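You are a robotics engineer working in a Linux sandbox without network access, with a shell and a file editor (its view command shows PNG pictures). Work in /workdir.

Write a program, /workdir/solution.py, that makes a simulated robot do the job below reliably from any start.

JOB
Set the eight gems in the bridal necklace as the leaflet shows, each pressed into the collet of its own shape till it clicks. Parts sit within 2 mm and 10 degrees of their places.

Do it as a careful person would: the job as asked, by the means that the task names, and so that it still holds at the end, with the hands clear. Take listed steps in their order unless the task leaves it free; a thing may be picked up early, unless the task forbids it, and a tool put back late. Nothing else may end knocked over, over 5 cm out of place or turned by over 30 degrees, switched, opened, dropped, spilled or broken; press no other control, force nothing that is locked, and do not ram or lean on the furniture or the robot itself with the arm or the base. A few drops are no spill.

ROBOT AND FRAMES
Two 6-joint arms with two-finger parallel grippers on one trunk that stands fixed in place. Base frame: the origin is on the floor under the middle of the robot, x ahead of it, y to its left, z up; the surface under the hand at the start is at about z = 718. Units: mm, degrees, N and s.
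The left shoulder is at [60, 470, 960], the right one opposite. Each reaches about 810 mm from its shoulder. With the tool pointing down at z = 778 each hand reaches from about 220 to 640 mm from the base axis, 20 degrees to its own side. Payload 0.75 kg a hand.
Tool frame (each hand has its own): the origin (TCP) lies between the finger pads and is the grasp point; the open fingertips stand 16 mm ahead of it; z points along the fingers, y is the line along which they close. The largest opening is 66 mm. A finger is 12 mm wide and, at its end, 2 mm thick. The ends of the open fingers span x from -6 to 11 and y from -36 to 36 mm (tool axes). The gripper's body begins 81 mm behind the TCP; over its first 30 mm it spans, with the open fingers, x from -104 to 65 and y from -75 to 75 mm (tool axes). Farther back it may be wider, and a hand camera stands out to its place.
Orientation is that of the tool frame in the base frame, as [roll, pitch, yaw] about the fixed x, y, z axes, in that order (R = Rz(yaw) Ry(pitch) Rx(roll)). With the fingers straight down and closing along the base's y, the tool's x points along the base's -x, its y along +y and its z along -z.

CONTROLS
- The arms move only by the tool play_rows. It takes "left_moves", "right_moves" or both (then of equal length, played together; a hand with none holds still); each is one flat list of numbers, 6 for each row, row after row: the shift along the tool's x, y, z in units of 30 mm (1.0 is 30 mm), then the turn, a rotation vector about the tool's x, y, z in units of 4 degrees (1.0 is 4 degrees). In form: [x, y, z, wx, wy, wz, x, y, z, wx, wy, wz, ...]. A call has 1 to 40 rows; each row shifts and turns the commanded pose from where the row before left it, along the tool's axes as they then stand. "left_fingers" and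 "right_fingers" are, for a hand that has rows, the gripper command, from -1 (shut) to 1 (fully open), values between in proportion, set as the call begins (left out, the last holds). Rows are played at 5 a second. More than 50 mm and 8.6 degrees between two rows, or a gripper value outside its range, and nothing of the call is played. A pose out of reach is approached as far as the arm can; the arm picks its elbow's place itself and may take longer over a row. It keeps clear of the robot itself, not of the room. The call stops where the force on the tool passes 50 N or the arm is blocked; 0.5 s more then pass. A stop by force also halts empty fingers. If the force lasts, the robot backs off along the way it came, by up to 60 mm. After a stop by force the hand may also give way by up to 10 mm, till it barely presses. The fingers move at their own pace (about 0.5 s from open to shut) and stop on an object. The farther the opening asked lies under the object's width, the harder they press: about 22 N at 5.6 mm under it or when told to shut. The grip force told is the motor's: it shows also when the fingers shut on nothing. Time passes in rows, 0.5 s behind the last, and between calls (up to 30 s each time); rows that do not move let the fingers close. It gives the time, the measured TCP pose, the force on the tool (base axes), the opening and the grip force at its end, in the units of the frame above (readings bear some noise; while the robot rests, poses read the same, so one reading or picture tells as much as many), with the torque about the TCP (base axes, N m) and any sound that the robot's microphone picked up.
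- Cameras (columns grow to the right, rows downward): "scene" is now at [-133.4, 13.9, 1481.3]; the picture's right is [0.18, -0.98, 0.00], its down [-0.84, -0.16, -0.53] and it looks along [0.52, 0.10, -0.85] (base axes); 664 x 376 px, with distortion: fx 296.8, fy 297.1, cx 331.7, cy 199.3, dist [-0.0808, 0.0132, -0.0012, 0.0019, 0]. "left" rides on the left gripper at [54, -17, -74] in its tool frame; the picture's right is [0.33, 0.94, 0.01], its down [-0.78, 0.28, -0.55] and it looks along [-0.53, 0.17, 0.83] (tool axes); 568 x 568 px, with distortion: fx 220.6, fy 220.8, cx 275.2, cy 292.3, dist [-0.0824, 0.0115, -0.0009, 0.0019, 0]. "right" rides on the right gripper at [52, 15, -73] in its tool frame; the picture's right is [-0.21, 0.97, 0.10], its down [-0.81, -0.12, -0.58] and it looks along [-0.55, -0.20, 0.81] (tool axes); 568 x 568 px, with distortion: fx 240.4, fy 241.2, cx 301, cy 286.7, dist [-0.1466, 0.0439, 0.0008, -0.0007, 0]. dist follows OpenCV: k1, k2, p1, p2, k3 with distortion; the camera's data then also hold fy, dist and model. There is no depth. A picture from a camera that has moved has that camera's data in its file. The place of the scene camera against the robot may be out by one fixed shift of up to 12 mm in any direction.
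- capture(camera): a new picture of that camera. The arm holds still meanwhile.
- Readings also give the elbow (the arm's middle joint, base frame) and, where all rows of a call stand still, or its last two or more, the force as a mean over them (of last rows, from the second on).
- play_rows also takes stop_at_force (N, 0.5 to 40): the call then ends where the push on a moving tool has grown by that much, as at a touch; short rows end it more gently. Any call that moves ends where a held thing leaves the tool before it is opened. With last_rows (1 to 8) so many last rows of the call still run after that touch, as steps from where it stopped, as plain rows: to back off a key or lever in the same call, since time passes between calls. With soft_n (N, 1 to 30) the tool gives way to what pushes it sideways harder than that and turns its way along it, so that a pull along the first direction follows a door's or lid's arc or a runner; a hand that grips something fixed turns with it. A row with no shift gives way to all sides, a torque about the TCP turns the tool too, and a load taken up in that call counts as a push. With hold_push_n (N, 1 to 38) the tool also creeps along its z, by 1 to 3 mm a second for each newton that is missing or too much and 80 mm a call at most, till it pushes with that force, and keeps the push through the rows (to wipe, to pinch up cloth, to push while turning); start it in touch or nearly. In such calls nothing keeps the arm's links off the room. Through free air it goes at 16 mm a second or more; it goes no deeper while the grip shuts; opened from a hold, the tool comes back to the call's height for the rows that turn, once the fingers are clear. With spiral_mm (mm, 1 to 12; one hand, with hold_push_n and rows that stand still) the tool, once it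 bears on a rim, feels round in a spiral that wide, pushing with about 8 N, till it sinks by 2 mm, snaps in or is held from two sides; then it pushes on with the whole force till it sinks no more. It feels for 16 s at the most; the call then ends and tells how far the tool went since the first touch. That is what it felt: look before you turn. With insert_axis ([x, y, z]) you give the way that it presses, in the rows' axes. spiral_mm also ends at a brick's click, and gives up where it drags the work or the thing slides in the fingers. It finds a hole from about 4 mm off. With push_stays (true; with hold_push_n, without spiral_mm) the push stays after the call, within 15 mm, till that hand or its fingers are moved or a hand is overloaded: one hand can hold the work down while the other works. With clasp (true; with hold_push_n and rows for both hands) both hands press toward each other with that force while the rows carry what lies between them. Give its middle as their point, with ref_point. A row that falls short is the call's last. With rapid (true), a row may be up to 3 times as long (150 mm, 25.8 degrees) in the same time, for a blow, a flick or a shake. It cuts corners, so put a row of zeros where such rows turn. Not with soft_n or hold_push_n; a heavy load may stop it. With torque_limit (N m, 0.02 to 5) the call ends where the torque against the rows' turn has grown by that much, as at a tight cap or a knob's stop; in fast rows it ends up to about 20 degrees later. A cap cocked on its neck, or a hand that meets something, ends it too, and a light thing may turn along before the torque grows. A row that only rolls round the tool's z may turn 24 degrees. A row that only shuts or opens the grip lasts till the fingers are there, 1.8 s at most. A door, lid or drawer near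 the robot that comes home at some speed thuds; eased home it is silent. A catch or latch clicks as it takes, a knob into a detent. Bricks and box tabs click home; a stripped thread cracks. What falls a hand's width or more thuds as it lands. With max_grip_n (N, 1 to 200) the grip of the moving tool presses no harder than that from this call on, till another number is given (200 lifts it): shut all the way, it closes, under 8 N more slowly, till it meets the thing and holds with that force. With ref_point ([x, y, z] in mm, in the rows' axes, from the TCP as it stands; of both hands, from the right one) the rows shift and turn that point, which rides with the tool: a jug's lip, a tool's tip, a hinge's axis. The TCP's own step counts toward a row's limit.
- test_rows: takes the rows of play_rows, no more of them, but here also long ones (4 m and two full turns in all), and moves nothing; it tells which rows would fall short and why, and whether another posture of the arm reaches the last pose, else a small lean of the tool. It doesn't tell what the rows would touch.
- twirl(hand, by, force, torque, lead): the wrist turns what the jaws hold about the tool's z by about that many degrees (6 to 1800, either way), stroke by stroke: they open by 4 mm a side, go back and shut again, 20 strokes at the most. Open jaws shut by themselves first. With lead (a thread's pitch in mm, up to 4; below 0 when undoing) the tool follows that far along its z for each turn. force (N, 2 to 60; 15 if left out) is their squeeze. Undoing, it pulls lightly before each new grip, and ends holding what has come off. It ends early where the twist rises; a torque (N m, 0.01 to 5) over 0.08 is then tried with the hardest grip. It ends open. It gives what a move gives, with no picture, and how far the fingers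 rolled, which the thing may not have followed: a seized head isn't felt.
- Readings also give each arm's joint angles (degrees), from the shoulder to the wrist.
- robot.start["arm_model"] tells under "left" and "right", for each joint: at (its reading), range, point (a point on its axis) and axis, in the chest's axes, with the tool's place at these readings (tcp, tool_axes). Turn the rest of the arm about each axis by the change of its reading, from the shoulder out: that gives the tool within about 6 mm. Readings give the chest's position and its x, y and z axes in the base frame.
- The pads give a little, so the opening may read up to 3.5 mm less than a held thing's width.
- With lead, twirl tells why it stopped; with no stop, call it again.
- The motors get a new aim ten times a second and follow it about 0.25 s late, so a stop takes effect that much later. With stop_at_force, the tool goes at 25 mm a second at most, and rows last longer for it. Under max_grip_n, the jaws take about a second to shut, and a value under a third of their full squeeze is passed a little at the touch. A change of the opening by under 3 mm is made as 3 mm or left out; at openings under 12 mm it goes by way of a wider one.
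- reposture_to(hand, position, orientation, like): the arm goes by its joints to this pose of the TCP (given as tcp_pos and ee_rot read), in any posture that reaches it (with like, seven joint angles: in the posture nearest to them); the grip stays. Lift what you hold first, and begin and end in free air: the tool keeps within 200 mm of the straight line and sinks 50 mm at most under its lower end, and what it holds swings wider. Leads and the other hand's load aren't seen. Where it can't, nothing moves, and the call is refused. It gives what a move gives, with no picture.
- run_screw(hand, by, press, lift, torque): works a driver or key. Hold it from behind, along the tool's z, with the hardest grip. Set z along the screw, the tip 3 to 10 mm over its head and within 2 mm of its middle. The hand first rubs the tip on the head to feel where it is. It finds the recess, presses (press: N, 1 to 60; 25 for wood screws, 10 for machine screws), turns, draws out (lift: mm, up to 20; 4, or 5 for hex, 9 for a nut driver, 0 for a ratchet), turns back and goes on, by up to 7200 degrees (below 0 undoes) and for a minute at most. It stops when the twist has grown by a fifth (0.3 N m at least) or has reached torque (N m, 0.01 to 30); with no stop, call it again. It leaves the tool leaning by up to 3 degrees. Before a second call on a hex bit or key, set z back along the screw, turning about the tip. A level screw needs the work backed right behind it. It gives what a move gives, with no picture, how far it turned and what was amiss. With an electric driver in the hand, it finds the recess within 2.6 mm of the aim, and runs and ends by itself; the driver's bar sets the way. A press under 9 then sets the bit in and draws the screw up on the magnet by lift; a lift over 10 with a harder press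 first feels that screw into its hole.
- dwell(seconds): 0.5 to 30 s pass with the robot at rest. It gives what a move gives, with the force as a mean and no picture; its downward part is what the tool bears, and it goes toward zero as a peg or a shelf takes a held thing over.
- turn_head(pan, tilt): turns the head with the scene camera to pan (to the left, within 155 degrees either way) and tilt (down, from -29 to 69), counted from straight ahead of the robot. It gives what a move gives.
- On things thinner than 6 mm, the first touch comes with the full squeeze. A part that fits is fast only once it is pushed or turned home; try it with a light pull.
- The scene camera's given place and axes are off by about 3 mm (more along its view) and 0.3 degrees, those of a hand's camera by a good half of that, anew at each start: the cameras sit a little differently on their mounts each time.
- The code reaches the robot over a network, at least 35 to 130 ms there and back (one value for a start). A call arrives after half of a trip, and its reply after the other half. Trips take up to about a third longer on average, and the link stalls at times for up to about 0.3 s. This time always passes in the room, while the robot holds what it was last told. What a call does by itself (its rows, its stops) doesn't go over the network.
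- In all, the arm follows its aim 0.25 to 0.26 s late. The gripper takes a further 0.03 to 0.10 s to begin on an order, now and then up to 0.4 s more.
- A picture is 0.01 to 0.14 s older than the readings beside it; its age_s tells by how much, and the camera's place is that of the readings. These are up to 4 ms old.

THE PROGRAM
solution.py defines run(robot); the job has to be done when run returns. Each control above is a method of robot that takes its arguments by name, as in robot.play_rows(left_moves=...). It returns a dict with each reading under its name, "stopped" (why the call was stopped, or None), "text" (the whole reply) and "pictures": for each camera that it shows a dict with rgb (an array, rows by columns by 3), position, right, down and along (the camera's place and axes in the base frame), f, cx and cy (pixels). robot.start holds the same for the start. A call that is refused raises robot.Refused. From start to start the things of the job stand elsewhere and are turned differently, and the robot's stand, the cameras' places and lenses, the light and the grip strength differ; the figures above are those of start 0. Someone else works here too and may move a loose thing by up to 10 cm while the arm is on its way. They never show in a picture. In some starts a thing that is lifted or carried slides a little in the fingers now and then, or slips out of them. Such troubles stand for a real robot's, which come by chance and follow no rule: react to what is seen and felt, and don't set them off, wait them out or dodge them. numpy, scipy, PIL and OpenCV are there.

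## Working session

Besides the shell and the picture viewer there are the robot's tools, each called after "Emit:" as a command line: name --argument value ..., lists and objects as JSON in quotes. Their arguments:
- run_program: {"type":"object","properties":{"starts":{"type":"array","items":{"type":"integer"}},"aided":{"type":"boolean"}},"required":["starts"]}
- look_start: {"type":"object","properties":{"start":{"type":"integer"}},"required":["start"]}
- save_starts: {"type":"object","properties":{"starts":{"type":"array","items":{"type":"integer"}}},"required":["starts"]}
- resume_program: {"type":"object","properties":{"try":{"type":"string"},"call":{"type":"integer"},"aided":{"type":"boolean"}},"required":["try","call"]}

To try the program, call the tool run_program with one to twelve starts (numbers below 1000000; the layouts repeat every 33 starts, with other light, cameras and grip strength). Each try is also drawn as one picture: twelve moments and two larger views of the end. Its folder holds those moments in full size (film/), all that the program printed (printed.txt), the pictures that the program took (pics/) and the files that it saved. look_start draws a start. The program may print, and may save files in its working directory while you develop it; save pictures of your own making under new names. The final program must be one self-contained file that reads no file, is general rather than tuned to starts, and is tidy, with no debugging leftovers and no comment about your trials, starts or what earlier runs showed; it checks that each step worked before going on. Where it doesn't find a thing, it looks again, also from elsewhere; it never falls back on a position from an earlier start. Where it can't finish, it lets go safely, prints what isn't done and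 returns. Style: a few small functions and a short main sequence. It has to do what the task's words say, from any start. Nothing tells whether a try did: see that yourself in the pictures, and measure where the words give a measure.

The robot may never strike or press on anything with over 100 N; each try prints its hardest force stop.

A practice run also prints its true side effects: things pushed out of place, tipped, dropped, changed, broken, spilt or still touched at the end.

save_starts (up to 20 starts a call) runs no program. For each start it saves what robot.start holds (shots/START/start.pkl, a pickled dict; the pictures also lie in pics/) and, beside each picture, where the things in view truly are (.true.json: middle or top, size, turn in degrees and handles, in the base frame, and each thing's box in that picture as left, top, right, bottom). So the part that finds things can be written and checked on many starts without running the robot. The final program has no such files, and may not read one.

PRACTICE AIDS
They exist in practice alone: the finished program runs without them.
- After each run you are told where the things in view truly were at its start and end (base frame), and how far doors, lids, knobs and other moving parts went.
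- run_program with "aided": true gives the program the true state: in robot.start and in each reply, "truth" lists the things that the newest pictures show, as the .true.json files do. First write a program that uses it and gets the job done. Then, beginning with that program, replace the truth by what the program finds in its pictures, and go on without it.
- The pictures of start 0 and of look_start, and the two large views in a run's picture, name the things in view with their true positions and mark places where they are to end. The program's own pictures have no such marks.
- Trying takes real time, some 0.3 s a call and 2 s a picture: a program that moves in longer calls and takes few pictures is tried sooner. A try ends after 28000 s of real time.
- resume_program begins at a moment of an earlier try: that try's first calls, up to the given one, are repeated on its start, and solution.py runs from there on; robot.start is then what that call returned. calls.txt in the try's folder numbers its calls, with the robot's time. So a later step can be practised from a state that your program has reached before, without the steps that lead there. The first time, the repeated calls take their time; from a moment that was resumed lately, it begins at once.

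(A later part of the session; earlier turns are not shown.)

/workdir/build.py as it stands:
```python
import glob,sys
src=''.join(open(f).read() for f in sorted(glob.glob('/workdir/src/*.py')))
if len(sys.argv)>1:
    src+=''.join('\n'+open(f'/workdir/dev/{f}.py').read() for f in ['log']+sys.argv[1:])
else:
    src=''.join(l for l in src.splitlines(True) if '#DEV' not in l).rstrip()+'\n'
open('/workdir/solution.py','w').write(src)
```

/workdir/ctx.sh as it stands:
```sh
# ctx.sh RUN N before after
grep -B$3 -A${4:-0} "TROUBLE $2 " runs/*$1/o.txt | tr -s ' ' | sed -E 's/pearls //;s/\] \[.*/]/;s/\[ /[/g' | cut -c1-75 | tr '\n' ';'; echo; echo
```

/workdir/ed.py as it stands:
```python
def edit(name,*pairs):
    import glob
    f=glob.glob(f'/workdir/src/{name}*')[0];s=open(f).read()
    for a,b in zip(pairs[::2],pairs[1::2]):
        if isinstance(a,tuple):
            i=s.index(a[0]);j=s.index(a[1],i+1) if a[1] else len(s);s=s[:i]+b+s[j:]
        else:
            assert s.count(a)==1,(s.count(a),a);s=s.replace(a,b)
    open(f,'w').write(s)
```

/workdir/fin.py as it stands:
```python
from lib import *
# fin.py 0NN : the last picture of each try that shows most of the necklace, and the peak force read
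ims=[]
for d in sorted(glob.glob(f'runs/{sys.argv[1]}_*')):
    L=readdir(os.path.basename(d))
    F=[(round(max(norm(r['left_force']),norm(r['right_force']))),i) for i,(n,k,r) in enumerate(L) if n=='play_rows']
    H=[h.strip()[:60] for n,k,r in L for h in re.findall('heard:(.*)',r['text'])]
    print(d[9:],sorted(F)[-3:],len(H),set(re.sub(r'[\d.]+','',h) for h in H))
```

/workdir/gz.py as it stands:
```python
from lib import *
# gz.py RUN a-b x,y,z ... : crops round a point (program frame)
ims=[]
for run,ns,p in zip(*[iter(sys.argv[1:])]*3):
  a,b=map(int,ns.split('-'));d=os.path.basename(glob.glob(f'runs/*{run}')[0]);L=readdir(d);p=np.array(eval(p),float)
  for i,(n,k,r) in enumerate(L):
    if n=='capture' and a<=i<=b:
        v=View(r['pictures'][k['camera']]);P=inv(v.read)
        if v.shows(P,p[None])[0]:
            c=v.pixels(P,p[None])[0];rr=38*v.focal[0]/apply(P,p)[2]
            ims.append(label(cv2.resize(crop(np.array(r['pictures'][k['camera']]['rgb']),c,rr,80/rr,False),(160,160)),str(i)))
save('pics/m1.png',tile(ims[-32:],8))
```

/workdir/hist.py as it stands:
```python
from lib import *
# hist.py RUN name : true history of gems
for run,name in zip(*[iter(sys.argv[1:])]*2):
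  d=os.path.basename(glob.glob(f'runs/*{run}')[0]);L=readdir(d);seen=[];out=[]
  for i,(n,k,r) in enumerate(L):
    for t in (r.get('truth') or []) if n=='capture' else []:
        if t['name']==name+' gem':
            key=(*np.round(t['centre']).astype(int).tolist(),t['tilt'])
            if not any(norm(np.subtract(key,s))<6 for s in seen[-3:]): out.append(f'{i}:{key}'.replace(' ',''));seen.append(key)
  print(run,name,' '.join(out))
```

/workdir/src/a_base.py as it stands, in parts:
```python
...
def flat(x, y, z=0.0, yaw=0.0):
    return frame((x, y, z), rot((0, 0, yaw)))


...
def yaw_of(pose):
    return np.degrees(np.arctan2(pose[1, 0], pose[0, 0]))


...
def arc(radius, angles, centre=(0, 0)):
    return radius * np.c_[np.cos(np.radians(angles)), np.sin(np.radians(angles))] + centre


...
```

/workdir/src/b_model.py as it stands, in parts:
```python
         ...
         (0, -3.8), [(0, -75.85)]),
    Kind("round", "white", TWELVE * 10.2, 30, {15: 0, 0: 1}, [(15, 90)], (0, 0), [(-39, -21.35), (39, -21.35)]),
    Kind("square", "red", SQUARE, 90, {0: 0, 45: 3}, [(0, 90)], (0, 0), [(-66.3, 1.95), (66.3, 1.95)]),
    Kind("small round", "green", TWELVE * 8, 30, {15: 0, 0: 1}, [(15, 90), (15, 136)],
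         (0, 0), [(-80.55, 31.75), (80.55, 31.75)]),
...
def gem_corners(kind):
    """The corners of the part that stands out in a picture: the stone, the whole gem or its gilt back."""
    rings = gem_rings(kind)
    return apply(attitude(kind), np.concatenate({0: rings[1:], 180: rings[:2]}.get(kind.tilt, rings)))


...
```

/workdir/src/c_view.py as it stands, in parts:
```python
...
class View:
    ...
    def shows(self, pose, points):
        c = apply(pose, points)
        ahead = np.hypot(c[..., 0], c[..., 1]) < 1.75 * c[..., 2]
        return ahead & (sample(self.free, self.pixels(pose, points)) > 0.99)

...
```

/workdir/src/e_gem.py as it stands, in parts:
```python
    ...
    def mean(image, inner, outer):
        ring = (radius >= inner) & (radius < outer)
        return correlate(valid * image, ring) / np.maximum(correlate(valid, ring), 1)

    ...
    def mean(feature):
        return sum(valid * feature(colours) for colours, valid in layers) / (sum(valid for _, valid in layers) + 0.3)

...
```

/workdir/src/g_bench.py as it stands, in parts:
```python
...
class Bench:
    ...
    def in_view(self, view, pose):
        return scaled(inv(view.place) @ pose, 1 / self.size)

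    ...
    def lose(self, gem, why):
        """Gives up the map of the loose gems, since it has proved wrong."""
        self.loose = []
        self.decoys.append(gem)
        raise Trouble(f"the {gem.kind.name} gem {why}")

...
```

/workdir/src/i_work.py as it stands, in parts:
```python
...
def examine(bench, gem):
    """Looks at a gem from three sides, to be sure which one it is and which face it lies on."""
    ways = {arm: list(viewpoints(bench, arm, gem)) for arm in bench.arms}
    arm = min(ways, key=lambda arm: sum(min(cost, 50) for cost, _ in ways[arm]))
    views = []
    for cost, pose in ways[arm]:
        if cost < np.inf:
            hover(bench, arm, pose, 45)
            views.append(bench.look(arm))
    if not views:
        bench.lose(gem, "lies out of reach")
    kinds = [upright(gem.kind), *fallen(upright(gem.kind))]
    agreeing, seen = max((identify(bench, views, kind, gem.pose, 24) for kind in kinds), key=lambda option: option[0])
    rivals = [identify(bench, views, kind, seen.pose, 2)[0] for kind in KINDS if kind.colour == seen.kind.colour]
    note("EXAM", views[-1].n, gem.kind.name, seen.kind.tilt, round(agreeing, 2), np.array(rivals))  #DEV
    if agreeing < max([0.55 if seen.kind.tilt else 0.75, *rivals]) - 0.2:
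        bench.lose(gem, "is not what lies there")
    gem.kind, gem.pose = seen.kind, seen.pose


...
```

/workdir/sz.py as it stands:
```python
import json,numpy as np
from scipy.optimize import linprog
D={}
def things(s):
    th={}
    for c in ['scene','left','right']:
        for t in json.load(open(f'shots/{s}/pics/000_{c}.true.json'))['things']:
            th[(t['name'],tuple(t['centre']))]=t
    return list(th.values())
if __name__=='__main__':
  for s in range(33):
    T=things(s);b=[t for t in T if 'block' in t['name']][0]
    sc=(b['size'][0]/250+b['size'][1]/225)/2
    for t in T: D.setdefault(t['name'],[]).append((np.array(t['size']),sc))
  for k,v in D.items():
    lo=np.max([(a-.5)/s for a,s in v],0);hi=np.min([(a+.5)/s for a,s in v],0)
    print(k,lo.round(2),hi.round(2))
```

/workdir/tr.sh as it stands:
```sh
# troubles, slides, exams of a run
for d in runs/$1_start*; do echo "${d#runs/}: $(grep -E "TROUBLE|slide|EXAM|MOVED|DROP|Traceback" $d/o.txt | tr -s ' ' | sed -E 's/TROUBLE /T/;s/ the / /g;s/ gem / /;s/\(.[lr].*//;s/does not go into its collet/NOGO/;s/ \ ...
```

```bash
cd /workdir; for d in runs/036*; do echo $d; grep -E "DROP|TROUBLE" $d/o.txt | sed 's/DROP //' | tr '\n' ';'; echo; done;  paste o1.txt <(awk '{print $NF}' o2.txt) | tr -s ' \t' ' ' | tr '\n' ';'
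```

```text
runs/036_start3017
sq 45 -38 z 0.5 y 0.6 moved 46 -1 0;sq 80 -33 z 0.5 y 0.3 moved 77 2 0;sm 45 -46 z -0.5 y -0.8 moved 42 1 0;sm 80 38 z 0.6 y 0.2 moved 78 0 0;sm 45 -34 z 0.3 y -0.8 moved 48 -1 0;dr 45 -39 z -0.1 y 1.0 moved 36 -8 0;sq 45 34 z -0.3 y -0.9 moved 45 -5 0;sq 80 -38 z 0.6 y 0.2 moved 79 3 0;ov 45 34 z 0.5 y -0.4 moved 44 2 0;ov 80 -46 z 0.6 y -0.5 moved 78 -2 0;ro 45 -38 z 0.6 y 0.3 moved 43 -6 0;
runs/036_start5024
sm 45 34 z 0.2 y 1.0 moved 37 2 0;dr 45 33 z -0.5 y 0.4 moved 42 7 0;TROUBLE 84 a pose is out of the left arm's reach;sq 45 33 z -0.1 y 1.0 moved 26 -9 0;sq 80 38 z 0.4 y 0.8 moved 48 8 0;TROUBLE 124 the right arm stopped: it fell short;ro 45 -33 z 0.5 y -0.2 moved 42 5 0;ro 45 44 z -0.1 y 1.0 moved 43 9 0;ro 80 -38 z 0.5 y 0.6 moved 59 -7 0;sq 45 -38 z 0.6 y -0.1 moved 42 6 0;sq 80 -33 z -0.5 y 0.4 moved 42 7 0;ov 45 44 z 0.6 y -0.6 moved 25 -11 0;ov 80 -33 z -0.5 y 0.5 moved 38 -13 0;
runs/036_start7013
sm 45 42 z -0.5 y 0.6 moved 20 7 0;sm 80 -47 z 0.7 y 0.3 moved 12 7 0;sm 45 41 z 0.3 y -0.9 moved 44 -6 0;sm 80 -33 z -0.5 y -0.4 moved 13 -3 0;sq 45 -38 z 0.4 y 0.7 moved 24 12 0;sq 80 -38 z -0.6 y 0.4 moved 46 -16 0;ro 45 34 z -0.5 y 0.6 moved 33 11 0;ro 80 41 z -0.4 y 0.8 moved 51 10 0;ov 45 -50 z -0.4 y -0.9 moved 16 12 0;ov 80 35 z -0.2 y 0.9 moved 60 12 0;dr 45 -42 z 0.4 y -0.8 moved 46 6 0;dr 80 -33 z -0.2 y -0.9 moved 82 6 0;sq 45 -42 z -0.5 y 0.6 moved 45 0 0;sq 80 -49 z -0.8 y -0.1 moved 80 -2 0;ro 45 41 z -0.6 y -0.5 moved 46 -1 0;ro 80 34 z -0.4 y 0.7 moved 19 8 0;
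3 2 ov [699. 173.] 10.3 6.2 9.1;3 1 dr [626. 49.] inf 6.4 13.5;4 0 ro [631. 46.] 17.5 6.6 16.7;8 1 dr [618. 209.] 12.3 2.2 2.8;8 1 sq [650. 161.] inf 5.4 5.4;10 0 sq [661. -94.] inf 11.5 13.1;10 2 sq [720. -99.] inf inf inf;11 2 ov [610. -13.] inf 7.1 9.3;12 1 ro [649. 78.] 10.1 5.8 9.9;14 0 dr [596. 38.] inf 4.4 6.2;14 1 dr [609. -11.] inf inf inf;14 2 ro [585. 28.] inf inf inf;15 1 ro [166. -36.] 14.1 5.1 9.9;15 1 sq [ 151. -211.] inf inf inf;17 1 ro [161. 200.] inf 8.0 22.2;17 2 ro [146. 153.] inf inf inf;17 0 sq [189. 292.] 12.8 1.7 2.4;17 2 sq [157. 252.] inf inf inf;21 1 ov [187. 149.] inf 2.6 3.9;21 1 sm [ 171. -109.] 11.5 3.9 6.8;22 2 sm [654. -66.] 15.2 7.7 15.2;26 1 ro [736. 261.] 9.0 5.0 7.7;29 1 ro [172. 388.] 14.1 6.7 12.7;29 1 sm [679. -64.] inf inf inf;29 2 sm [640. 9.] inf inf inf;30 1 sm [170. 67.] inf 6.2 11.3;32 2 ov [ 584. -128.] inf 1.5 1.8;
```

```bash
cd /workdir; export OMP_NUM_THREADS=1; cat > e.py <<'E'
from ed import edit
edit('h_','''        shift = flat(*arc(distance, [heading + yaw_of(bench.block)])[0])
''','''        shift, first = (flat(*arc(far, [heading + yaw_of(bench.block)])[0]) for far in (distance, min(distance, PUSH)))
''','(cost, (*way, shift))','(cost, (*way, first))',
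'''CARRY = 58 ''','''PUSH = 45  # the longest push; on a longer one the gem would veer off the fingertips
CARRY = 58 ''')
edit('i_','gem.pose = shift @ gem.pose','gem.pose = flat(*0.75 * shift[:2, 3]) @ gem.pose')
E
python e.py; python build.py none; python - <<'E'
print([[s for s in range(300,400) if s%33==l] for l in (4,8,10,14,17)])
E
```

```text
[[301, 334, 367], [305, 338, 371], [307, 340, 373], [311, 344, 377], [314, 347, 380]]
```

Emit:
run_program --starts '[301,305,307,311,314,334,340,344,347,373]' --aided true

```text
start 301: the program ran to its end; ended at 921 s after 469 calls; force stops 0; side effects: none; picture: runs/037_start301/film.png
truly, at the start (base frame, mm): oval gem middle [294.0, 245.0, 729.0], turned 151.0 degrees; drop gem middle [443.0, 213.0, 729.0], turned -98.0 degrees; round gem middle [562.0, 256.0, 729.0], turned 32.0 degrees; round gem middle [631.0, 46.0, 729.0], turned 107.0 degrees; square gem middle [498.0, -225.0, 729.0], turned -47.0 degrees; square gem middle [575.0, 179.0, 729.0], turned 31.0 degrees; small round gem middle [530.0, -141.0, 729.0], turned 88.0 degrees; necklace setting block middle [451.0, 64.0, 739.0], turned -81.0 degrees; scrap tray middle [449.0, 525.0, 737.0], turned -121.0 degrees
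truly, at the end (base frame, mm): oval gem middle [421.0, 60.0, 757.0], turned 97.0 degrees; drop gem middle [377.0, 52.0, 757.0], turned -80.0 degrees; round gem middle [424.0, 99.0, 757.0], turned -171.0 degrees; round gem middle [437.0, 23.0, 757.0], turned 160.0 degrees; square gem middle [464.0, 0.0, 757.0], turned 99.0 degrees; square gem middle [442.0, 130.0, 757.0], turned 100.0 degrees; small round gem middle [469.0, 149.0, 757.0], turned 70.0 degrees; small round gem middle [496.0, -9.0, 757.0], turned -172.0 degrees; scrap tray middle [449.0, 525.0, 737.0], turned -121.0 degrees; necklace setting block middle [451.0, 65.0, 739.0], turned -80.0 degrees
All eight gems are set.

start 305: the program ran to its end; ended at 644 s after 339 calls; force stops 0; side effects: none; picture: runs/037_start305/film.png
truly, at the start (base frame, mm): oval gem middle [397.0, 42.0, 736.0], turned -57.0 degrees; drop gem middle [573.0, 128.0, 736.0], turned -125.0 degrees; round gem middle [480.0, -247.0, 736.0], turned -14.0 degrees; round gem middle [587.0, -302.0, 736.0], turned 23.0 degrees; square gem middle [414.0, -154.0, 736.0], turned 32.0 degrees; square gem middle [610.0, 194.0, 736.0], turned -3.0 degrees; small round gem middle [578.0, -226.0, 736.0], turned -157.0 degrees; small round gem middle [651.0, 158.0, 736.0], turned 133.0 degrees; necklace setting block middle [576.0, -41.0, 745.0], turned -82.0 degrees
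truly, at the end (base frame, mm): oval gem middle [555.0, -42.0, 764.0], turned -79.0 degrees; drop gem middle [510.0, -49.0, 764.0], turned -83.0 degrees; round gem middle [559.0, -1.0, 764.0], turned 110.0 degrees; round gem middle [570.0, -80.0, 764.0], turned 97.0 degrees; square gem middle [598.0, -104.0, 764.0], turned -82.0 degrees; square gem middle [578.0, 30.0, 764.0], turned 9.0 degrees; small round gem middle [630.0, -114.0, 764.0], turned -175.0 degrees; small round gem middle [606.0, 48.0, 764.0], turned 68.0 degrees; scrap tray middle [597.0, 411.0, 743.0], turned -81.0 degrees
All eight gems are set.

start 307: the program ran to its end; ended at 910 s after 474 calls; force stops 0; side effects: none; picture: runs/037_start307/film.png
truly, at the start (base frame, mm): oval gem middle [476.0, 177.0, 728.0], turned -148.0 degrees; drop gem middle [536.0, 184.0, 728.0], turned 180.0 degrees; round gem middle [376.0, -198.0, 728.0], turned -11.0 degrees; round gem middle [434.0, -335.0, 728.0], turned 81.0 degrees; square gem middle [331.0, 94.0, 728.0], turned 33.0 degrees; square gem middle [661.0, -94.0, 728.0], turned -178.0 degrees; small round gem middle [659.0, -211.0, 728.0], turned 54.0 degrees; small round gem middle [522.0, -249.0, 728.0], turned 17.0 degrees; necklace setting block middle [496.0, -46.0, 738.0], turned -78.0 degrees; scrap tray middle [425.0, 465.0, 734.0], turned -64.0 degrees
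truly, at the end (base frame, mm): oval gem middle [467.0, -52.0, 758.0], turned 102.0 degrees; drop gem middle [420.0, -62.0, 758.0], turned -78.0 degrees; round gem middle [485.0, -90.0, 758.0], turned -170.0 degrees; round gem middle [468.0, -9.0, 758.0], turned 160.0 degrees; square gem middle [487.0, 24.0, 758.0], turned 102.0 degrees; small round gem middle [515.0, 46.0, 758.0], turned -44.0 degrees; scrap tray middle [425.0, 465.0, 734.0], turned -64.0 degrees; stained dial middle [343.0, 679.0, 760.0], turned -78.0 degrees; onyx clock case middle [337.0, 677.0, 755.0], turned -78.0 degrees
All eight gems are set.

start 311: the program ran to its end; ended at 645 s after 338 calls; force stops 0; side effects: none; picture: runs/037_start311/film.png
truly, at the start (base frame, mm): oval gem middle [450.0, 295.0, 719.0], turned -30.0 degrees; drop gem middle [595.0, 38.0, 719.0], turned -160.0 degrees; round gem middle [606.0, -163.0, 719.0], turned -76.0 degrees; square gem middle [413.0, -220.0, 719.0], turned -158.0 degrees; square gem middle [376.0, 191.0, 719.0], turned 131.0 degrees; small round gem middle [570.0, -238.0, 719.0], turned 76.0 degrees; small round gem middle [475.0, 191.0, 719.0], turned 65.0 degrees; necklace setting block middle [451.0, -39.0, 729.0], turned -85.0 degrees; leaflet middle [770.0, -117.0, 844.0], turned -82.0 degrees
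truly, at the end (base frame, mm): oval gem middle [418.0, -45.0, 748.0], turned 95.0 degrees; drop gem middle [371.0, -49.0, 748.0], turned -85.0 degrees; round gem middle [432.0, -85.0, 748.0], turned -55.0 degrees; round gem middle [425.0, -3.0, 748.0], turned -118.0 degrees; square gem middle [458.0, -111.0, 748.0], turned -176.0 degrees; square gem middle [447.0, 28.0, 748.0], turned 5.0 degrees; small round gem middle [491.0, -123.0, 748.0], turned 127.0 degrees; small round gem middle [477.0, 46.0, 748.0], turned 124.0 degrees; scrap tray middle [436.0, 473.0, 725.0], turned -65.0 degrees; stained dial middle [322.0, 715.0, 751.0], turned -51.0 degrees; onyx clock case middle [317.0, 711.0, 745.0], turned -51.0 degrees
All eight gems are set.

start 314: the program ran to its end; ended at 778 s after 427 calls; force stops 0; side effects: none; picture: runs/037_start314/film.png
truly, at the start (base frame, mm): oval gem middle [320.0, 179.0, 719.0], turned -119.0 degrees; drop gem middle [436.0, -329.0, 719.0], turned 4.0 degrees; round gem middle [306.0, 270.0, 719.0], turned 159.0 degrees; round gem middle [197.0, 163.0, 719.0], turned -126.0 degrees; square gem middle [399.0, -296.0, 719.0], turned -97.0 degrees; square gem middle [189.0, 292.0, 719.0], turned 152.0 degrees; small round gem middle [594.0, -132.0, 719.0], turned 119.0 degrees; small round gem middle [491.0, -211.0, 719.0], turned -152.0 degrees; necklace setting block middle [423.0, 25.0, 729.0], turned -57.0 degrees; scrap tray middle [243.0, 492.0, 728.0], turned -100.0 degrees
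truly, at the end (base frame, mm): oval gem middle [400.0, 5.0, 747.0], turned 124.0 degrees; drop gem middle [364.0, -20.0, 747.0], turned -55.0 degrees; round gem middle [386.0, 41.0, 747.0], turned 5.0 degrees; round gem middle [429.0, -21.0, 747.0], turned 31.0 degrees; square gem middle [463.0, -30.0, 747.0], turned 35.0 degrees; square gem middle [390.0, 76.0, 747.0], turned -144.0 degrees; small round gem middle [406.0, 104.0, 747.0], turned 5.0 degrees; small round gem middle [494.0, -25.0, 747.0], turned -84.0 degrees; scrap tray middle [243.0, 492.0, 728.0], turned -100.0 degrees
All eight gems are set.

start 334: the program ran to its end; ended at 676 s after 366 calls; force stops 0; side effects: none; picture: runs/037_start334/film.png
truly, at the start (base frame, mm): oval gem middle [294.0, 245.0, 729.0], turned 151.0 degrees; drop gem middle [443.0, 213.0, 729.0], turned -98.0 degrees; round gem middle [562.0, 256.0, 729.0], turned 32.0 degrees; round gem middle [631.0, 46.0, 729.0], turned 107.0 degrees; square gem middle [498.0, -225.0, 729.0], turned -47.0 degrees; square gem middle [575.0, 179.0, 729.0], turned 31.0 degrees; small round gem middle [530.0, -141.0, 729.0], turned 88.0 degrees; necklace setting block middle [451.0, 64.0, 739.0], turned -81.0 degrees; scrap tray middle [449.0, 525.0, 737.0], turned -121.0 degrees
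truly, at the end (base frame, mm): oval gem middle [417.0, 63.0, 757.0], turned 98.0 degrees; drop gem middle [374.0, 56.0, 757.0], turned -81.0 degrees; round gem middle [421.0, 102.0, 757.0], turned 132.0 degrees; round gem middle [433.0, 26.0, 757.0], turned -175.0 degrees; square gem middle [460.0, 3.0, 757.0], turned 98.0 degrees; square gem middle [440.0, 132.0, 757.0], turned -171.0 degrees; small round gem middle [467.0, 151.0, 757.0], turned 71.0 degrees; small round gem middle [491.0, -7.0, 757.0], turned 97.0 degrees; scrap tray middle [449.0, 525.0, 737.0], turned -121.0 degrees; necklace setting block middle [448.0, 67.0, 739.0], turned -81.0 degrees
All eight gems are set.

start 340: the program ran to its end; ended at 988 s after 511 calls; force stops 0; side effects: none; picture: runs/037_start340/film.png
truly, at the start (base frame, mm): oval gem middle [476.0, 177.0, 728.0], turned -148.0 degrees; drop gem middle [536.0, 184.0, 728.0], turned 180.0 degrees; round gem middle [376.0, -198.0, 728.0], turned -11.0 degrees; round gem middle [434.0, -335.0, 728.0], turned 81.0 degrees; square gem middle [331.0, 94.0, 728.0], turned 33.0 degrees; square gem middle [661.0, -94.0, 728.0], turned -178.0 degrees; small round gem middle [659.0, -211.0, 728.0], turned 54.0 degrees; small round gem middle [522.0, -249.0, 728.0], turned 17.0 degrees; necklace setting block middle [496.0, -46.0, 738.0], turned -78.0 degrees
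truly, at the end (base frame, mm): oval gem middle [481.0, -51.0, 758.0], turned 100.0 degrees; drop gem middle [434.0, -59.0, 758.0], turned -80.0 degrees; round gem middle [498.0, -91.0, 758.0], turned -170.0 degrees; round gem middle [484.0, -9.0, 758.0], turned 160.0 degrees; square gem middle [504.0, 24.0, 758.0], turned -79.0 degrees; square gem middle [527.0, -115.0, 758.0], turned -81.0 degrees; small round gem middle [561.0, -125.0, 758.0], turned 100.0 degrees; small round gem middle [532.0, 44.0, 758.0], turned -17.0 degrees; scrap tray middle [425.0, 465.0, 734.0], turned -64.0 degrees; knurled dome nut middle [343.0, 679.0, 789.0], turned -78.0 degrees; minute hand middle [364.0, 683.0, 778.0], turned -78.0 degrees; hour hand middle [355.0, 681.0, 769.0], turned -78.0 degrees; knurled ring nut middle [343.0, 679.0, 760.0], turned -78.0 degrees; stained dial middle [343.0, 679.0, 760.0], turned -78.0 degrees; onyx clock case middle [337.0, 677.0, 755.0], turned -78.0 degrees
All eight gems are set.

start 344: the program ran to its end; ended at 799 s after 413 calls; force stops 0; side effects: none; picture: runs/037_start344/film.png
truly, at the start (base frame, mm): oval gem middle [450.0, 295.0, 719.0], turned -30.0 degrees; drop gem middle [596.0, 38.0, 719.0], turned -160.0 degrees; round gem middle [606.0, -163.0, 719.0], turned -76.0 degrees; round gem middle [608.0, -59.0, 719.0], turned -74.0 degrees; square gem middle [413.0, -220.0, 719.0], turned -158.0 degrees; square gem middle [376.0, 190.0, 719.0], turned 131.0 degrees; small round gem middle [570.0, -238.0, 719.0], turned 76.0 degrees; small round gem middle [475.0, 191.0, 719.0], turned 64.0 degrees; necklace setting block middle [451.0, -39.0, 729.0], turned -85.0 degrees
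truly, at the end (base frame, mm): oval gem middle [419.0, -42.0, 748.0], turned 95.0 degrees; drop gem middle [372.0, -46.0, 748.0], turned -85.0 degrees; round gem middle [426.0, 0.0, 748.0], turned 5.0 degrees; round gem middle [433.0, -82.0, 748.0], turned -15.0 degrees; square gem middle [460.0, -109.0, 748.0], turned -86.0 degrees; square gem middle [448.0, 30.0, 748.0], turned 5.0 degrees; small round gem middle [492.0, -121.0, 748.0], turned 66.0 degrees; small round gem middle [478.0, 48.0, 748.0], turned 95.0 degrees; scrap tray middle [436.0, 472.0, 725.0], turned -65.0 degrees; stained dial middle [322.0, 715.0, 751.0], turned -51.0 degrees; onyx clock case middle [317.0, 711.0, 745.0], turned -51.0 degrees
All eight gems are set.

start 347: the program ran to its end; ended at 714 s after 392 calls; force stops 0; side effects: none; picture: runs/037_start347/film.png
truly, at the start (base frame, mm): oval gem middle [320.0, 179.0, 719.0], turned -119.0 degrees; drop gem middle [436.0, -329.0, 719.0], turned 4.0 degrees; round gem middle [306.0, 270.0, 719.0], turned 159.0 degrees; round gem middle [197.0, 163.0, 719.0], turned -126.0 degrees; square gem middle [399.0, -296.0, 719.0], turned -97.0 degrees; square gem middle [189.0, 292.0, 719.0], turned 152.0 degrees; small round gem middle [594.0, -132.0, 719.0], turned 119.0 degrees; small round gem middle [491.0, -211.0, 719.0], turned -152.0 degrees; necklace setting block middle [423.0, 25.0, 729.0], turned -57.0 degrees
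truly, at the end (base frame, mm): oval gem middle [398.0, 9.0, 747.0], turned -58.0 degrees; drop gem middle [361.0, -15.0, 747.0], turned -58.0 degrees; round gem middle [385.0, 45.0, 747.0], turned 33.0 degrees; round gem middle [426.0, -18.0, 747.0], turned 34.0 degrees; square gem middle [460.0, -27.0, 747.0], turned 33.0 degrees; square gem middle [389.0, 80.0, 747.0], turned -146.0 degrees; small round gem middle [492.0, -23.0, 747.0], turned 126.0 degrees; small round gem middle [405.0, 108.0, 747.0], turned 62.0 degrees; scrap tray middle [243.0, 492.0, 728.0], turned -100.0 degrees
All eight gems are set.

start 373: the program ran to its end; ended at 803 s after 428 calls; force stops 0; side effects: none; picture: runs/037_start373/film.png
truly, at the start (base frame, mm): oval gem middle [476.0, 176.0, 728.0], turned -148.0 degrees; drop gem middle [536.0, 184.0, 728.0], turned 180.0 degrees; round gem middle [376.0, -198.0, 728.0], turned -11.0 degrees; round gem middle [434.0, -335.0, 728.0], turned 81.0 degrees; square gem middle [331.0, 94.0, 728.0], turned 33.0 degrees; square gem middle [661.0, -95.0, 728.0], turned -178.0 degrees; small round gem middle [659.0, -211.0, 728.0], turned 54.0 degrees; small round gem middle [522.0, -249.0, 728.0], turned 17.0 degrees; necklace setting block middle [496.0, -46.0, 738.0], turned -78.0 degrees; scrap tray middle [425.0, 465.0, 734.0], turned -64.0 degrees; leaflet middle [782.0, 113.0, 863.0], turned -82.0 degrees
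truly, at the end (base frame, mm): oval gem middle [463.0, -53.0, 758.0], turned 102.0 degrees; drop gem middle [417.0, -63.0, 758.0], turned -79.0 degrees; round gem middle [482.0, -91.0, 758.0], turned 72.0 degrees; round gem middle [465.0, -10.0, 758.0], turned 162.0 degrees; square gem middle [483.0, 24.0, 758.0], turned -78.0 degrees; square gem middle [513.0, -114.0, 758.0], turned -79.0 degrees; small round gem middle [511.0, 45.0, 758.0], turned -16.0 degrees; small round gem middle [547.0, -123.0, 758.0], turned 13.0 degrees; scrap tray middle [425.0, 465.0, 734.0], turned -64.0 degrees; knurled dome nut middle [344.0, 678.0, 789.0], turned -78.0 degrees; minute hand middle [364.0, 683.0, 778.0], turned -78.0 degrees; hour hand middle [356.0, 681.0, 769.0], turned -78.0 degrees; knurled ring nut middle [344.0, 678.0, 760.0], turned -78.0 degrees; stained dial middle [344.0, 678.0, 760.0], turned -78.0 degrees; onyx clock case middle [337.0, 677.0, 755.0], turned -78.0 degrees
All eight gems are set.
```

```bash
cd /workdir; ./tr.sh 037
```

```text
037_start301:  slide 10.5 8.3 ;EXAM 170 round 0 0.94; slide 9.5 6.1 ;EXAM 184 round 0 0.94;T237 left arm stopped: stopped in row 10 (left hand): held t;EXAM 243 square 180 0.0;T243 square is not what lies there;EXAM 267 square 180 0.9;EXAM 294 square 90 0.88;EXAM 318 square 0 0.96;
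037_start305: 
037_start307:  slide inf 17.0 ;EXAM 232 square 0 0.95; slide inf 12.5 ;EXAM 248 square 0 0.96; slide 13.6 4.9 ;EXAM 266 square 0 0.98;T312 square is not where it was;EXAM 318 square 0 0.39;T318 square is not what lies there;
037_start311:  slide 15.1 5.0 ;EXAM 96 drop 0 0.94; slide 9.1 5.6 ;EXAM 185 round 0 0.95;
037_start314: T137 round is not where it was;EXAM 143 round 0 0.38;T143 round is not what lies there; slide 14.9 2.9 ;EXAM 302 square 0 0.95;
037_start334: EXAM 159 round 0 0.91; slide 11.7 10.2 ;EXAM 173 round 0 0.93;T197 left arm stopped: stopped in row 1 (left hand): held th;EXAM 203 round 0 0.84;T235 right arm stopped: stopped in row 1 (right hand): held ;EXAM 241 square 0 0.81;
037_start340:  slide inf 18.7 ;EXAM 232 square 0 0.98; slide 11.4 7.4 ;EXAM 248 square 0 0.95;T333 square did not click;EXAM 339 square 0 0.77;T354 square did not click;EXAM 360 square 0 0.68; BLOCK MOVED 492 [517.41 -44.24 717.92] -79;
037_start344:  slide 15.9 5.2 ;EXAM 100 drop 0 0.93; slide inf 5.0 ;EXAM 116 drop 0 0.94; slide inf 3.7 ;EXAM 134 drop 0 0.95; slide 18.3 4.8 ;EXAM 151 drop 0 0.99;
037_start347: T223 a pose is too near robot's stand;EXAM 230 square 0 0.24;T230 square is not what lies there; slide 14.3 4.3 ;EXAM 265 square 0 0.91;
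037_start373: T156 round is not where it was;EXAM 162 round 0 0.85; slide inf 12.3 ;EXAM 248 square 0 0.93; slide inf 10.0 ;EXAM 266 square 0 0.97;
```

```bash
cd /workdir; export OMP_NUM_THREADS=1; cat t60.py; python t60.py 037 | cut -c1-300; python hist.py 037_start307 "small round" | tail -3 | cut -c1-400; python hist.py 037_start344 drop | cut -c1-600; ./ctx.sh 037_start347 223 8 5;./ctx.sh 037_start340 333 22; ./ctx.sh 037_start340 354 16;python fin.py 037
```

```text
from lib import *
n=0;D=[]
for d in sorted(sum([glob.glob(f'runs/{r}_*') for r in sys.argv[1:]],[])):
    o=open(d+'/o.txt').read().splitlines();L=readdir(os.path.basename(d))
    def dev(i,name,seat):
        T=L[i][2].get('truth') or [];ov=[t for t in T if t['name']=='oval gem'];dr=[t for t in T if t['name']=='drop gem']
        g=[t for t in T if t['name']==name+' gem' and norm(np.subtract(t['centre'][:2],seat))<22]
        return g[0]['yaw'] if g else None
    by=[(i,t['yaw']) for i,(_,_,r) in enumerate(L) for t in r.get('truth') or [] if 'block' in t['name']]
    for l in o:
        if ' plan ' in l: pl=l
        if ' held ' in l: hd=l
        if ' grip ' in l: gr=l
        if ' down ' in l: dn=l
        if l.startswith('SET') and 'round' in l:
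            name=l[4:].rsplit(' ',2)[0];i=int(dn.split()[1]);e=int(l.split()[-2]);p=apply(tcp(view_at(L,i).last,L[i][1]['camera']),TIP)[:2]
            b=lambda j:min(by,key=lambda x:abs(x[0]-j))[1]
            A=[wrap(y-b(j),30) for j in range(i,i-9,-1) if L[j][0]=='capture' and (y:=dev(j,name,p)) is not None];Z=[wrap(y-b(j),30) for j in range(e,len(L)) if L[j][0]=='capture' and (y:=dev(j,name,p)) is not None]
            g=re.search(r'(left|right) (\S+) (\S+)',pl);D.append((int(g[2]),A[0] if A else np.nan,Z[0] if Z else np.nan))
            if np.nanmax(np.abs([0,*D[-1][1:]]))>5: print(d[5:],name[:2],g[0],'down',i,A,'end',Z[:1],gr.split()[1],hd.split()[2],re.search(r'\] (\S+)',hd)[1],dn.split()[-2:])
D=np.array(D);print(len(D),(D[:,0]==0).sum(),np.nanstd(D[:,1:],0))
037_start305 ro right 0 34 down 186 [13.0, 13.0, 13.0] end [11.0] -1.2 0.97 0.1 ['0', 'False']
037_start344 ro right 0 34 down 213 [14.0, 14.0, 14.0] end [10.0] -1.0 1.00 -0.0 ['0', 'False']
40 3 [3.12 3.11]
037_start307 small round 3:(659,-211,728,0) 3:(522,-249,728,0) 397:(549,-124,778,1) 399:(549,-121,772,0) 404:(659,-211,728,0) 404:(549,-122,759,0) 432:(402,-5,780,1) 435:(404,1,765,1) 442:(403,0,755,1) 458:(513,46,777,1) 463:(515,46,759,0)
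037_start344 drop 3:(596,38,719,0) 98:(606,53,719,0) 111:(593,70,719,0) 129:(574,85,719,0) 146:(566,108,719,0) 166:(375,-41,773,0) 168:(372,-44,761,0) 176:(372,-47,749,0)
 push 14 [2.5 3.2 21.6]; push 21 [-0.8 -0.3 29.2];SET square 218 380.6; plan square 14.4 left 45 38 90 (-66.3, 1.95, 27.6, 180); look 221 left 0.00 ag 0.00 False [0. 0. 0.]; found 221 0.86 0.94 [-6.73 6.21 -0.15] -1.0; look 223 left 0.00 ag 0.00 False [0. 0. 0.]; found 223 1.00 0.83 [-0.14 0.17 0.7 ] 2.0;TROUBLE 223 a pose is too near the robot's stand; look 225 left 0.31 ag 0.62 False [0. 0. 0.]; look 227 left 0.39 ag 0.96 True [4.5 -4.3 4.2]; look 230 left 0.54 ag 0.96 True [4.3 -3.2 -0.5];EXAM 230 square 0 0.24 [0.38 0.34];TROUBLE 230 the square gem is not what lies there;

 settle [-0.15 -1.7 1.55]; look 310 left 0.43 ag 0.81 True [0.1 -0.1 -0. ]; down 310 sq l 27.6 [3.4 0.1 4.6] 0 False; look 311 left 0.43 ag 0.77 True [-0.1 0.1 -0.1]; settle [1.06 0.67 0.71]; look 313 left 0.44 ag 0.74 True [-0. -0.1 -0.1]; settle [-0.75 -0.78 0.11]; settle [0.16 1.03 -0.31]; settle [1.17 0.04 0.04]; settle [-0.96 0.52 -0.33]; settle [0.24 0.93 -1.49]; settle [-0.93 -1.81 1.79]; look 321 left 0.43 ag 0.89 True [-0.4 1. 0.1]; down 321 sq l 27.6 [1.6 -1.3 4.1] 0 False; look 325 left 0.50 ag 0.99 True [0.5 0.1 -0.1]; settle [-0.02 -0.44 -0.4 ]; top 1.7; push 7 [7.2 -4.2 15.3]; push 14 [2.8 -0.8 20.9]; push 21 [-2.3 2.1 27.9]; push 28 [-14.3 12.7 33.1]; push 35 [-10.8 10.3 41.1];TROUBLE 333 the square gem did not click;

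 look 337 left 0.35 ag 0.93 True [3.7 -7.7 0.2]; look 339 left 0.61 ag 0.91 True [3.3 -7.3 0.1];EXAM 339 square 0 0.77 [0.17 0.67]; plan square 11.1 left 0 20 180 (-92, -62, 26, 330); look 342 left 0.43 ag 0.98 True [3.5 -7.4 0.4]; found 342 0.91 0.96 [-0.34 0.27 0.04] 0.2; look 344 left 0.31 ag 1.00 True [-0.1 0.1 -0.2]; settle [-2.82 0.68 -2.47]; settle [-0.33 0.67 -0.17]; top 1.2; push 7 [-4.1 3.3 12.5]; push 14 [-3.1 5. 21.1]; push 21 [-11.6 10.1 27.4]; push 28 [2.2 -1.3 35.1]; push 35 [-5.3 7.3 39.7]; push 38 [-7.5 7.8 44. ];TROUBLE 354 the square gem did not click;

start301 [(29, 433), (30, 113), (33, 434)] 8 {'snap'}
start305 [(23, 330), (24, 85), (24, 222)] 8 {'snap'}
start307 [(32, 81), (33, 414), (37, 306)] 8 {'snap'}
start311 [(22, 169), (22, 192), (22, 308)] 8 {'snap'}
start314 [(32, 98), (34, 131), (39, 374)] 8 {'snap'}
start334 [(28, 363), (31, 364), (33, 213)] 8 {'snap'}
start340 [(41, 352), (44, 332), (45, 353)] 8 {'snap'}
start344 [(32, 266), (33, 302), (38, 376)] 8 {'snap'}
start347 [(30, 126), (35, 336), (47, 337)] 8 {'snap'}
start373 [(31, 371), (34, 78), (34, 79)] 8 {'snap'}
```

```bash
cd /workdir; export OMP_NUM_THREADS=1; cat src/c_view.py | sed -n 1,144p; python gz.py 037_start347 221-230 189,292,725
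```

```text
# ---------------------------------------------------------------- pictures

class View:
    """One picture with its lens; `free` marks the pixels that nothing hides."""

    def __init__(self, picture):
        self.rgb = cv2.GaussianBlur(np.asarray(picture["rgb"], np.float32), (0, 0), 0.6)
        self.focal = np.array([picture["f"], picture.get("fy", picture["f"])])
        self.centre = np.array([picture["cx"], picture["cy"]])
        self.dist = np.array(picture.get("dist", np.zeros(5)), float)
        axes = np.array([picture["right"], picture["down"], picture["along"]]).T
        self.read = frame(picture["position"], Rotation.from_matrix(axes).as_matrix())
        self.free = np.zeros(self.rgb.shape[:2], np.float32)
        self.free[3:-3, 3:-3] = 1
        self.place, self.has_block = self.read, False

    def pixels(self, pose, points):
        """Where the points of a body show, given its pose in the camera's axes."""
        c = apply(pose, points)
        depth = np.maximum(c[..., 2], np.hypot(c[..., 0], c[..., 1]) / 3 + 1e-6)
        x, y = c[..., 0] / depth, c[..., 1] / depth
        k1, k2, p1, p2, k3 = self.dist
        r = np.minimum(x * x + y * y, 3.5)
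        g = 1 + r * (k1 + r * (k2 + r * k3))
        return np.stack([x * g + 2 * p1 * x * y + p2 * (r + 2 * x * x),
                         y * g + 2 * p2 * x * y + p1 * (r + 2 * y * y)], -1) * self.focal + self.centre

    def shows(self, pose, points):
        c = apply(pose, points)
        ahead = np.hypot(c[..., 0], c[..., 1]) < 1.75 * c[..., 2]
        return ahead & (sample(self.free, self.pixels(pose, points)) > 0.99)

    def covered(self, pose, corners, margin=0):
        """The pixels that a convex body covers."""
        between = [corners * t + corners[:, None] * (1 - t) for t in (0.2, 0.5)]
        pixels = self.pixels(pose, np.reshape(between, (-1, 3)))
        hull = cv2.convexHull(pixels.round().astype(np.int32))
        mask = cv2.fillConvexPoly(np.zeros(self.free.shape, np.uint8), hull, 1)
        return cv2.polylines(mask, [hull], True, 1, 2 * margin + 1) > 0

    def hide(self, pose, corners, margin=3):
        self.free[self.covered(pose, corners, margin)] = 0

    def from_above(self, pose, xs, ys, z):
        """The colours on a level grid of a body, and which of them are in view."""
        grid = np.stack([*np.meshgrid(xs, ys), np.full((len(ys), len(xs)), z)], -1)
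        return sample(self.rgb, self.pixels(pose, grid)), self.shows(pose, grid)


def sample(image, pixels):
    grid = np.asarray(pixels, np.float32)
    grid = grid.reshape(len(grid) if grid.ndim > 1 else 1, -1, 2)
    values = cv2.remap(image, grid, None, cv2.INTER_LINEAR, borderMode=cv2.BORDER_REPLICATE)
    return values.reshape(np.shape(pixels)[:-1] + image.shape[2:])


def peak_offset(before, peak, after):
    return np.clip(0.5 * (before - after) / np.minimum(before - 2 * peak + after, -1e-9), -1, 1)


def strongest(response, steps, least):
    """For each row the place of its best peak, nearer ones favoured, and its strength."""
    inner = response[:, 1:-1]
    peaks = inner * (inner >= response[:, :-2]) * (inner > response[:, 2:]) * (inner > least)
    best = (peaks / (1 + 2 * (steps[1:-1] / steps[-1]) ** 2)).argmax(1)
    rows = np.arange(len(best))
    fine = peak_offset(*(response[rows, best + i] for i in range(3)))
    return steps[best + 1] + fine * (steps[1] - steps[0]), peaks[rows, best]


def picture_normals(view, pose, points, tangents, sides):
    """Pixels of edge points and the normals there that point to the given side."""
    pixels = view.pixels(pose, points)
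    along = unit(view.pixels(pose, points + 0.1 * tangents) - pixels)
    normals = np.c_[along[:, 1], -along[:, 0]]
    towards = ((view.pixels(pose, points + 0.1 * sides) - pixels) * normals).sum(1)
    return pixels, normals * np.sign(towards)[:, None]


def robust_fit(misfit, spreads, tolerance, start=None):
    """Gauss-Newton with Cauchy weights; spreads are the prior sizes of the unknowns."""
    spreads = np.asarray(spreads, float)
    x = np.zeros(len(spreads)) if start is None else np.array(start, float)
    error = misfit(x)
    slopes = np.array([(misfit(x + step) - error) / 1e-3 for step in 1e-3 * np.eye(len(x))]).T
    prior, change = (tolerance / spreads) ** 2, np.zeros(len(x))
    for width in tolerance * np.array([4, 3, 2, 1.5, 1, 1, 1, 1]):
        weighted = slopes.T / (1 + ((error + slopes @ change) / width) ** 2)
        change = -np.linalg.solve(weighted @ slopes + np.diag(prior), weighted @ error + prior * x)
    return x + change


def correlate(image, pattern):
    return cv2.matchTemplate(np.float32(image), np.float32(pattern), cv2.TM_CCORR)


def masked_match(image, valid, pattern, inside):
    """Correlation of a pattern with the valid pixels, less where few of them overlap."""
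    def total(a, b):
        return correlate(a * valid, b * inside)

    count = np.maximum(total(1, 1), 1)
    a, b = total(image, 1), total(1, pattern)
    spread = (total(image ** 2, 1) - a * a / count + 1) * (total(1, pattern ** 2) - b * b / count + 1)
    correlation = (total(image, pattern) - a * b / count) / np.sqrt(np.maximum(spread, 1))
    return correlation * (count / inside.sum()) ** 0.3


def outline_of(view, pose, corners, count=64):
    """Points spread along the outline of a convex body, their pixels and outward normals."""
    seen = view.pixels(pose, corners)
    a = cv2.convexHull(np.float32(seen), returnPoints=False).ravel()
    b = np.roll(a, -1)
    walked = np.r_[0, np.cumsum(norm(seen[b] - seen[a], axis=1))]
    side, share = np.divmod(np.interp((np.arange(count) + 0.5) / count, walked / walked[-1],
                                      np.arange(len(walked))), 1)
    a, b = a[side.astype(int)], b[side.astype(int)]
    points = corners[a] + share[:, None] * (corners[b] - corners[a])
    return points, view.pixels(pose, points), unit(seen[b] - seen[a])[:, ::-1] * (1, -1)


def fit_outline(view, image, bodies, guess, spreads, reaches, least):
    """Fits convex bodies that are brighter in the image than what is round them.

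    spreads: how far they may be shifted along and turned about their own axes.
    Gives their pose in the camera's axes and the share of the outline that agrees.
    """
    x = np.zeros(7)  # shift, turn, and by how many pixels the outline looks thinner
    for reach in reaches:
        pose = nudged(guess, x)
        points, pixels, normals = map(np.concatenate, zip(*(outline_of(view, pose, b) for b in bodies)))
        visible = view.shows(pose, points)
        steps = np.arange(-reach, reach + 0.01, 0.5)
        profiles = sample(image, pixels[:, None] + steps[:, None] * normals[:, None])
        offsets, fall = strongest(-ndimage.gaussian_filter1d(profiles, 1, order=1, mode="nearest"), steps, least)
        found, edges = visible & (fall > 0), pixels + offsets[:, None] * normals

        def misfit(x):
            return (((view.pixels(nudged(guess, x), points) - edges) * normals).sum(1) - x[6])[found]

        x = robust_fit(misfit, np.divide([*spreads, 0.5], 3), max(0.4, reach / 5), x)
    return nudged(guess, x), (abs(misfit(x)) < 0.7).sum() / max(visible.sum(), len(points) / 3)
```

View /workdir/pics/m1.png

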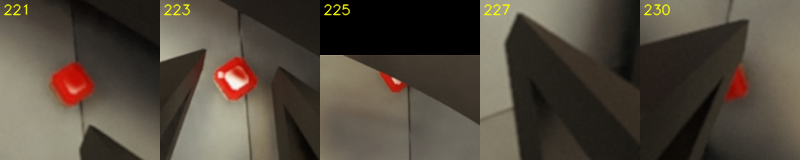

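```bash
cd /workdir; export OMP_NUM_THREADS=1; cat > e.py <<'E'
from ed import edit
edit('i_','''    if not views:
        bench.lose(gem, "lies out of reach")
''','''    views = [view for view in views if view.shows(bench.in_view(view, gem.pose), gem_corners(gem.kind)).mean() > 0.6]
    if not views:
        return
''')
edit('b_','TWELVE * 10.2, 30, {15: 0, 0: 1}','TWELVE * 10.2, 30, {15: 0, 0: 6}','TWELVE * 8, 30, {15: 0, 0: 1}','TWELVE * 8, 30, {15: 0, 0: 6}')
E
python e.py; python build.py exp11; cp -r src old/src_038; (timeout 1500 python t24.py $(seq 0 32) > o1.txt 2>&1 &)
```

```text
(no output)
```

Emit:
run_program --starts '[400,401,402,403]' --aided true

```text
start 400: the program ran to its end; ended at 3010 s after 1354 calls; force stops 0; side effects: none; picture: runs/038_start400/film.png
truly, at the start (base frame, mm): oval gem middle [294.0, 245.0, 729.0], turned 151.0 degrees; drop gem middle [443.0, 213.0, 729.0], turned -98.0 degrees; round gem middle [562.0, 256.0, 729.0], turned 32.0 degrees; round gem middle [631.0, 46.0, 729.0], turned 107.0 degrees; square gem middle [498.0, -225.0, 729.0], turned -47.0 degrees; square gem middle [575.0, 179.0, 729.0], turned 31.0 degrees; small round gem middle [530.0, -141.0, 729.0], turned 88.0 degrees; necklace setting block middle [451.0, 64.0, 739.0], turned -81.0 degrees; scrap tray middle [449.0, 525.0, 737.0], turned -121.0 degrees
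truly, at the end (base frame, mm): oval gem middle [429.0, 50.0, 757.0], turned -81.0 degrees; drop gem middle [386.0, 43.0, 757.0], turned -80.0 degrees; round gem middle [433.0, 89.0, 757.0], turned 69.0 degrees; round gem middle [445.0, 13.0, 757.0], turned -20.0 degrees; square gem middle [413.0, 86.0, 760.0], turned -119.0 degrees; square gem middle [451.0, 120.0, 757.0], turned 100.0 degrees; small round gem middle [601.0, 109.0, 729.0], turned 160.0 degrees; small round gem middle [530.0, -141.0, 729.0], turned 88.0 degrees; scrap tray middle [449.0, 525.0, 737.0], turned -121.0 degrees; necklace setting block middle [460.0, 55.0, 739.0], turned -81.0 degrees
Stopped: no square gem is to be seen. Not set: square, small round, small round

start 401: the program ran to its end; ended at 2564 s after 1142 calls; force stops 0; side effects: necklace stone on the floor; picture: runs/038_start401/film.png
truly, at the start (base frame, mm): oval gem middle [340.0, 236.0, 732.0], turned 173.0 degrees; drop gem middle [526.0, 90.0, 732.0], turned -141.0 degrees; round gem middle [470.0, -229.0, 732.0], turned 82.0 degrees; round gem middle [478.0, 117.0, 732.0], turned -78.0 degrees; square gem middle [383.0, -254.0, 732.0], turned -107.0 degrees; small round gem middle [322.0, -276.0, 732.0], turned 95.0 degrees; small round gem middle [254.0, 30.0, 732.0], turned 26.0 degrees; necklace setting block middle [394.0, -62.0, 741.0], turned -87.0 degrees
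truly, at the end (base frame, mm): oval gem middle [366.0, -63.0, 758.0], turned -88.0 degrees; drop gem middle [324.0, -66.0, 758.0], turned -86.0 degrees; round gem middle [378.0, -99.0, 758.0], turned -118.0 degrees; round gem middle [373.0, -25.0, 758.0], turned -178.0 degrees; square gem middle [393.0, 2.0, 758.0], turned 2.0 degrees; square gem middle [401.0, -124.0, 758.0], turned 4.0 degrees; small round gem middle [430.0, -135.0, 758.0], turned 31.0 degrees; scrap tray middle [474.0, 441.0, 739.0], turned -56.0 degrees; onyx clock case middle [294.0, 659.0, 758.0], turned -94.0 degrees; necklace setting block middle [395.0, -61.0, 741.0], turned -86.0 degrees
Stopped: no small round gem is to be seen. Not set: small round

start 402: the program ran to its end; ended at 2892 s after 1386 calls; force stops 0; side effects: none; picture: runs/038_start402/film.png
truly, at the start (base frame, mm): oval gem middle [486.0, -128.0, 719.0], turned -82.0 degrees; drop gem middle [472.0, 305.0, 719.0], turned -7.0 degrees; round gem middle [556.0, -225.0, 719.0], turned 37.0 degrees; round gem middle [521.0, -180.0, 719.0], turned 99.0 degrees; square gem middle [462.0, -177.0, 719.0], turned -147.0 degrees; square gem middle [546.0, 221.0, 719.0], turned 117.0 degrees; small round gem middle [411.0, 297.0, 719.0], turned 159.0 degrees; small round gem middle [599.0, 133.0, 719.0], turned 167.0 degrees; necklace setting block middle [459.0, 43.0, 728.0], turned -90.0 degrees
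truly, at the end (base frame, mm): oval gem middle [431.0, 51.0, 747.0], turned -85.0 degrees; drop gem middle [386.0, 47.0, 747.0], turned -84.0 degrees; round gem middle [437.0, 91.0, 747.0], turned 96.0 degrees; round gem middle [443.0, 13.0, 747.0], turned -144.0 degrees; square gem middle [458.0, 120.0, 747.0], turned 94.0 degrees; square gem middle [469.0, -13.0, 747.0], turned 94.0 degrees; small round gem middle [487.0, 136.0, 747.0], turned -174.0 degrees; scrap tray middle [524.0, 484.0, 726.0], turned -140.0 degrees
Stopped: no small round gem is to be seen. Not set: small round

start 403: the program ran to its end; ended at 2560 s after 1232 calls; force stops 0; side effects: necklace stone on the floor; picture: runs/038_start403/film.png
truly, at the start (base frame, mm): oval gem middle [370.0, 212.0, 734.0], turned -157.0 degrees; drop gem middle [634.0, -398.0, 734.0], turned -122.0 degrees; round gem middle [390.0, -317.0, 734.0], turned -72.0 degrees; round gem middle [566.0, -275.0, 734.0], turned 124.0 degrees; square gem middle [512.0, 162.0, 734.0], turned 102.0 degrees; square gem middle [438.0, 224.0, 734.0], turned -150.0 degrees; small round gem middle [400.0, -387.0, 734.0], turned 92.0 degrees; small round gem middle [482.0, 219.0, 734.0], turned -73.0 degrees; necklace setting block middle [492.0, -53.0, 743.0], turned -82.0 degrees; leaflet middle [741.0, 66.0, 859.0], turned -80.0 degrees; scrap tray middle [486.0, 379.0, 742.0], turned -113.0 degrees
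truly, at the end (base frame, mm): oval gem middle [486.0, -32.0, 762.0], turned 100.0 degrees; drop gem middle [441.0, -39.0, 762.0], turned -81.0 degrees; round gem middle [490.0, 8.0, 762.0], turned 98.0 degrees; round gem middle [501.0, -70.0, 762.0], turned 99.0 degrees; square gem middle [529.0, -94.0, 762.0], turned 8.0 degrees; square gem middle [509.0, 39.0, 762.0], turned -80.0 degrees; scrap tray middle [491.0, 376.0, 742.0], turned -112.0 degrees; stained dial middle [437.0, 630.0, 764.0], turned -140.0 degrees; onyx clock case middle [433.0, 635.0, 759.0], turned -140.0 degrees
Stopped: no small round gem is to be seen. Not set: small round
```

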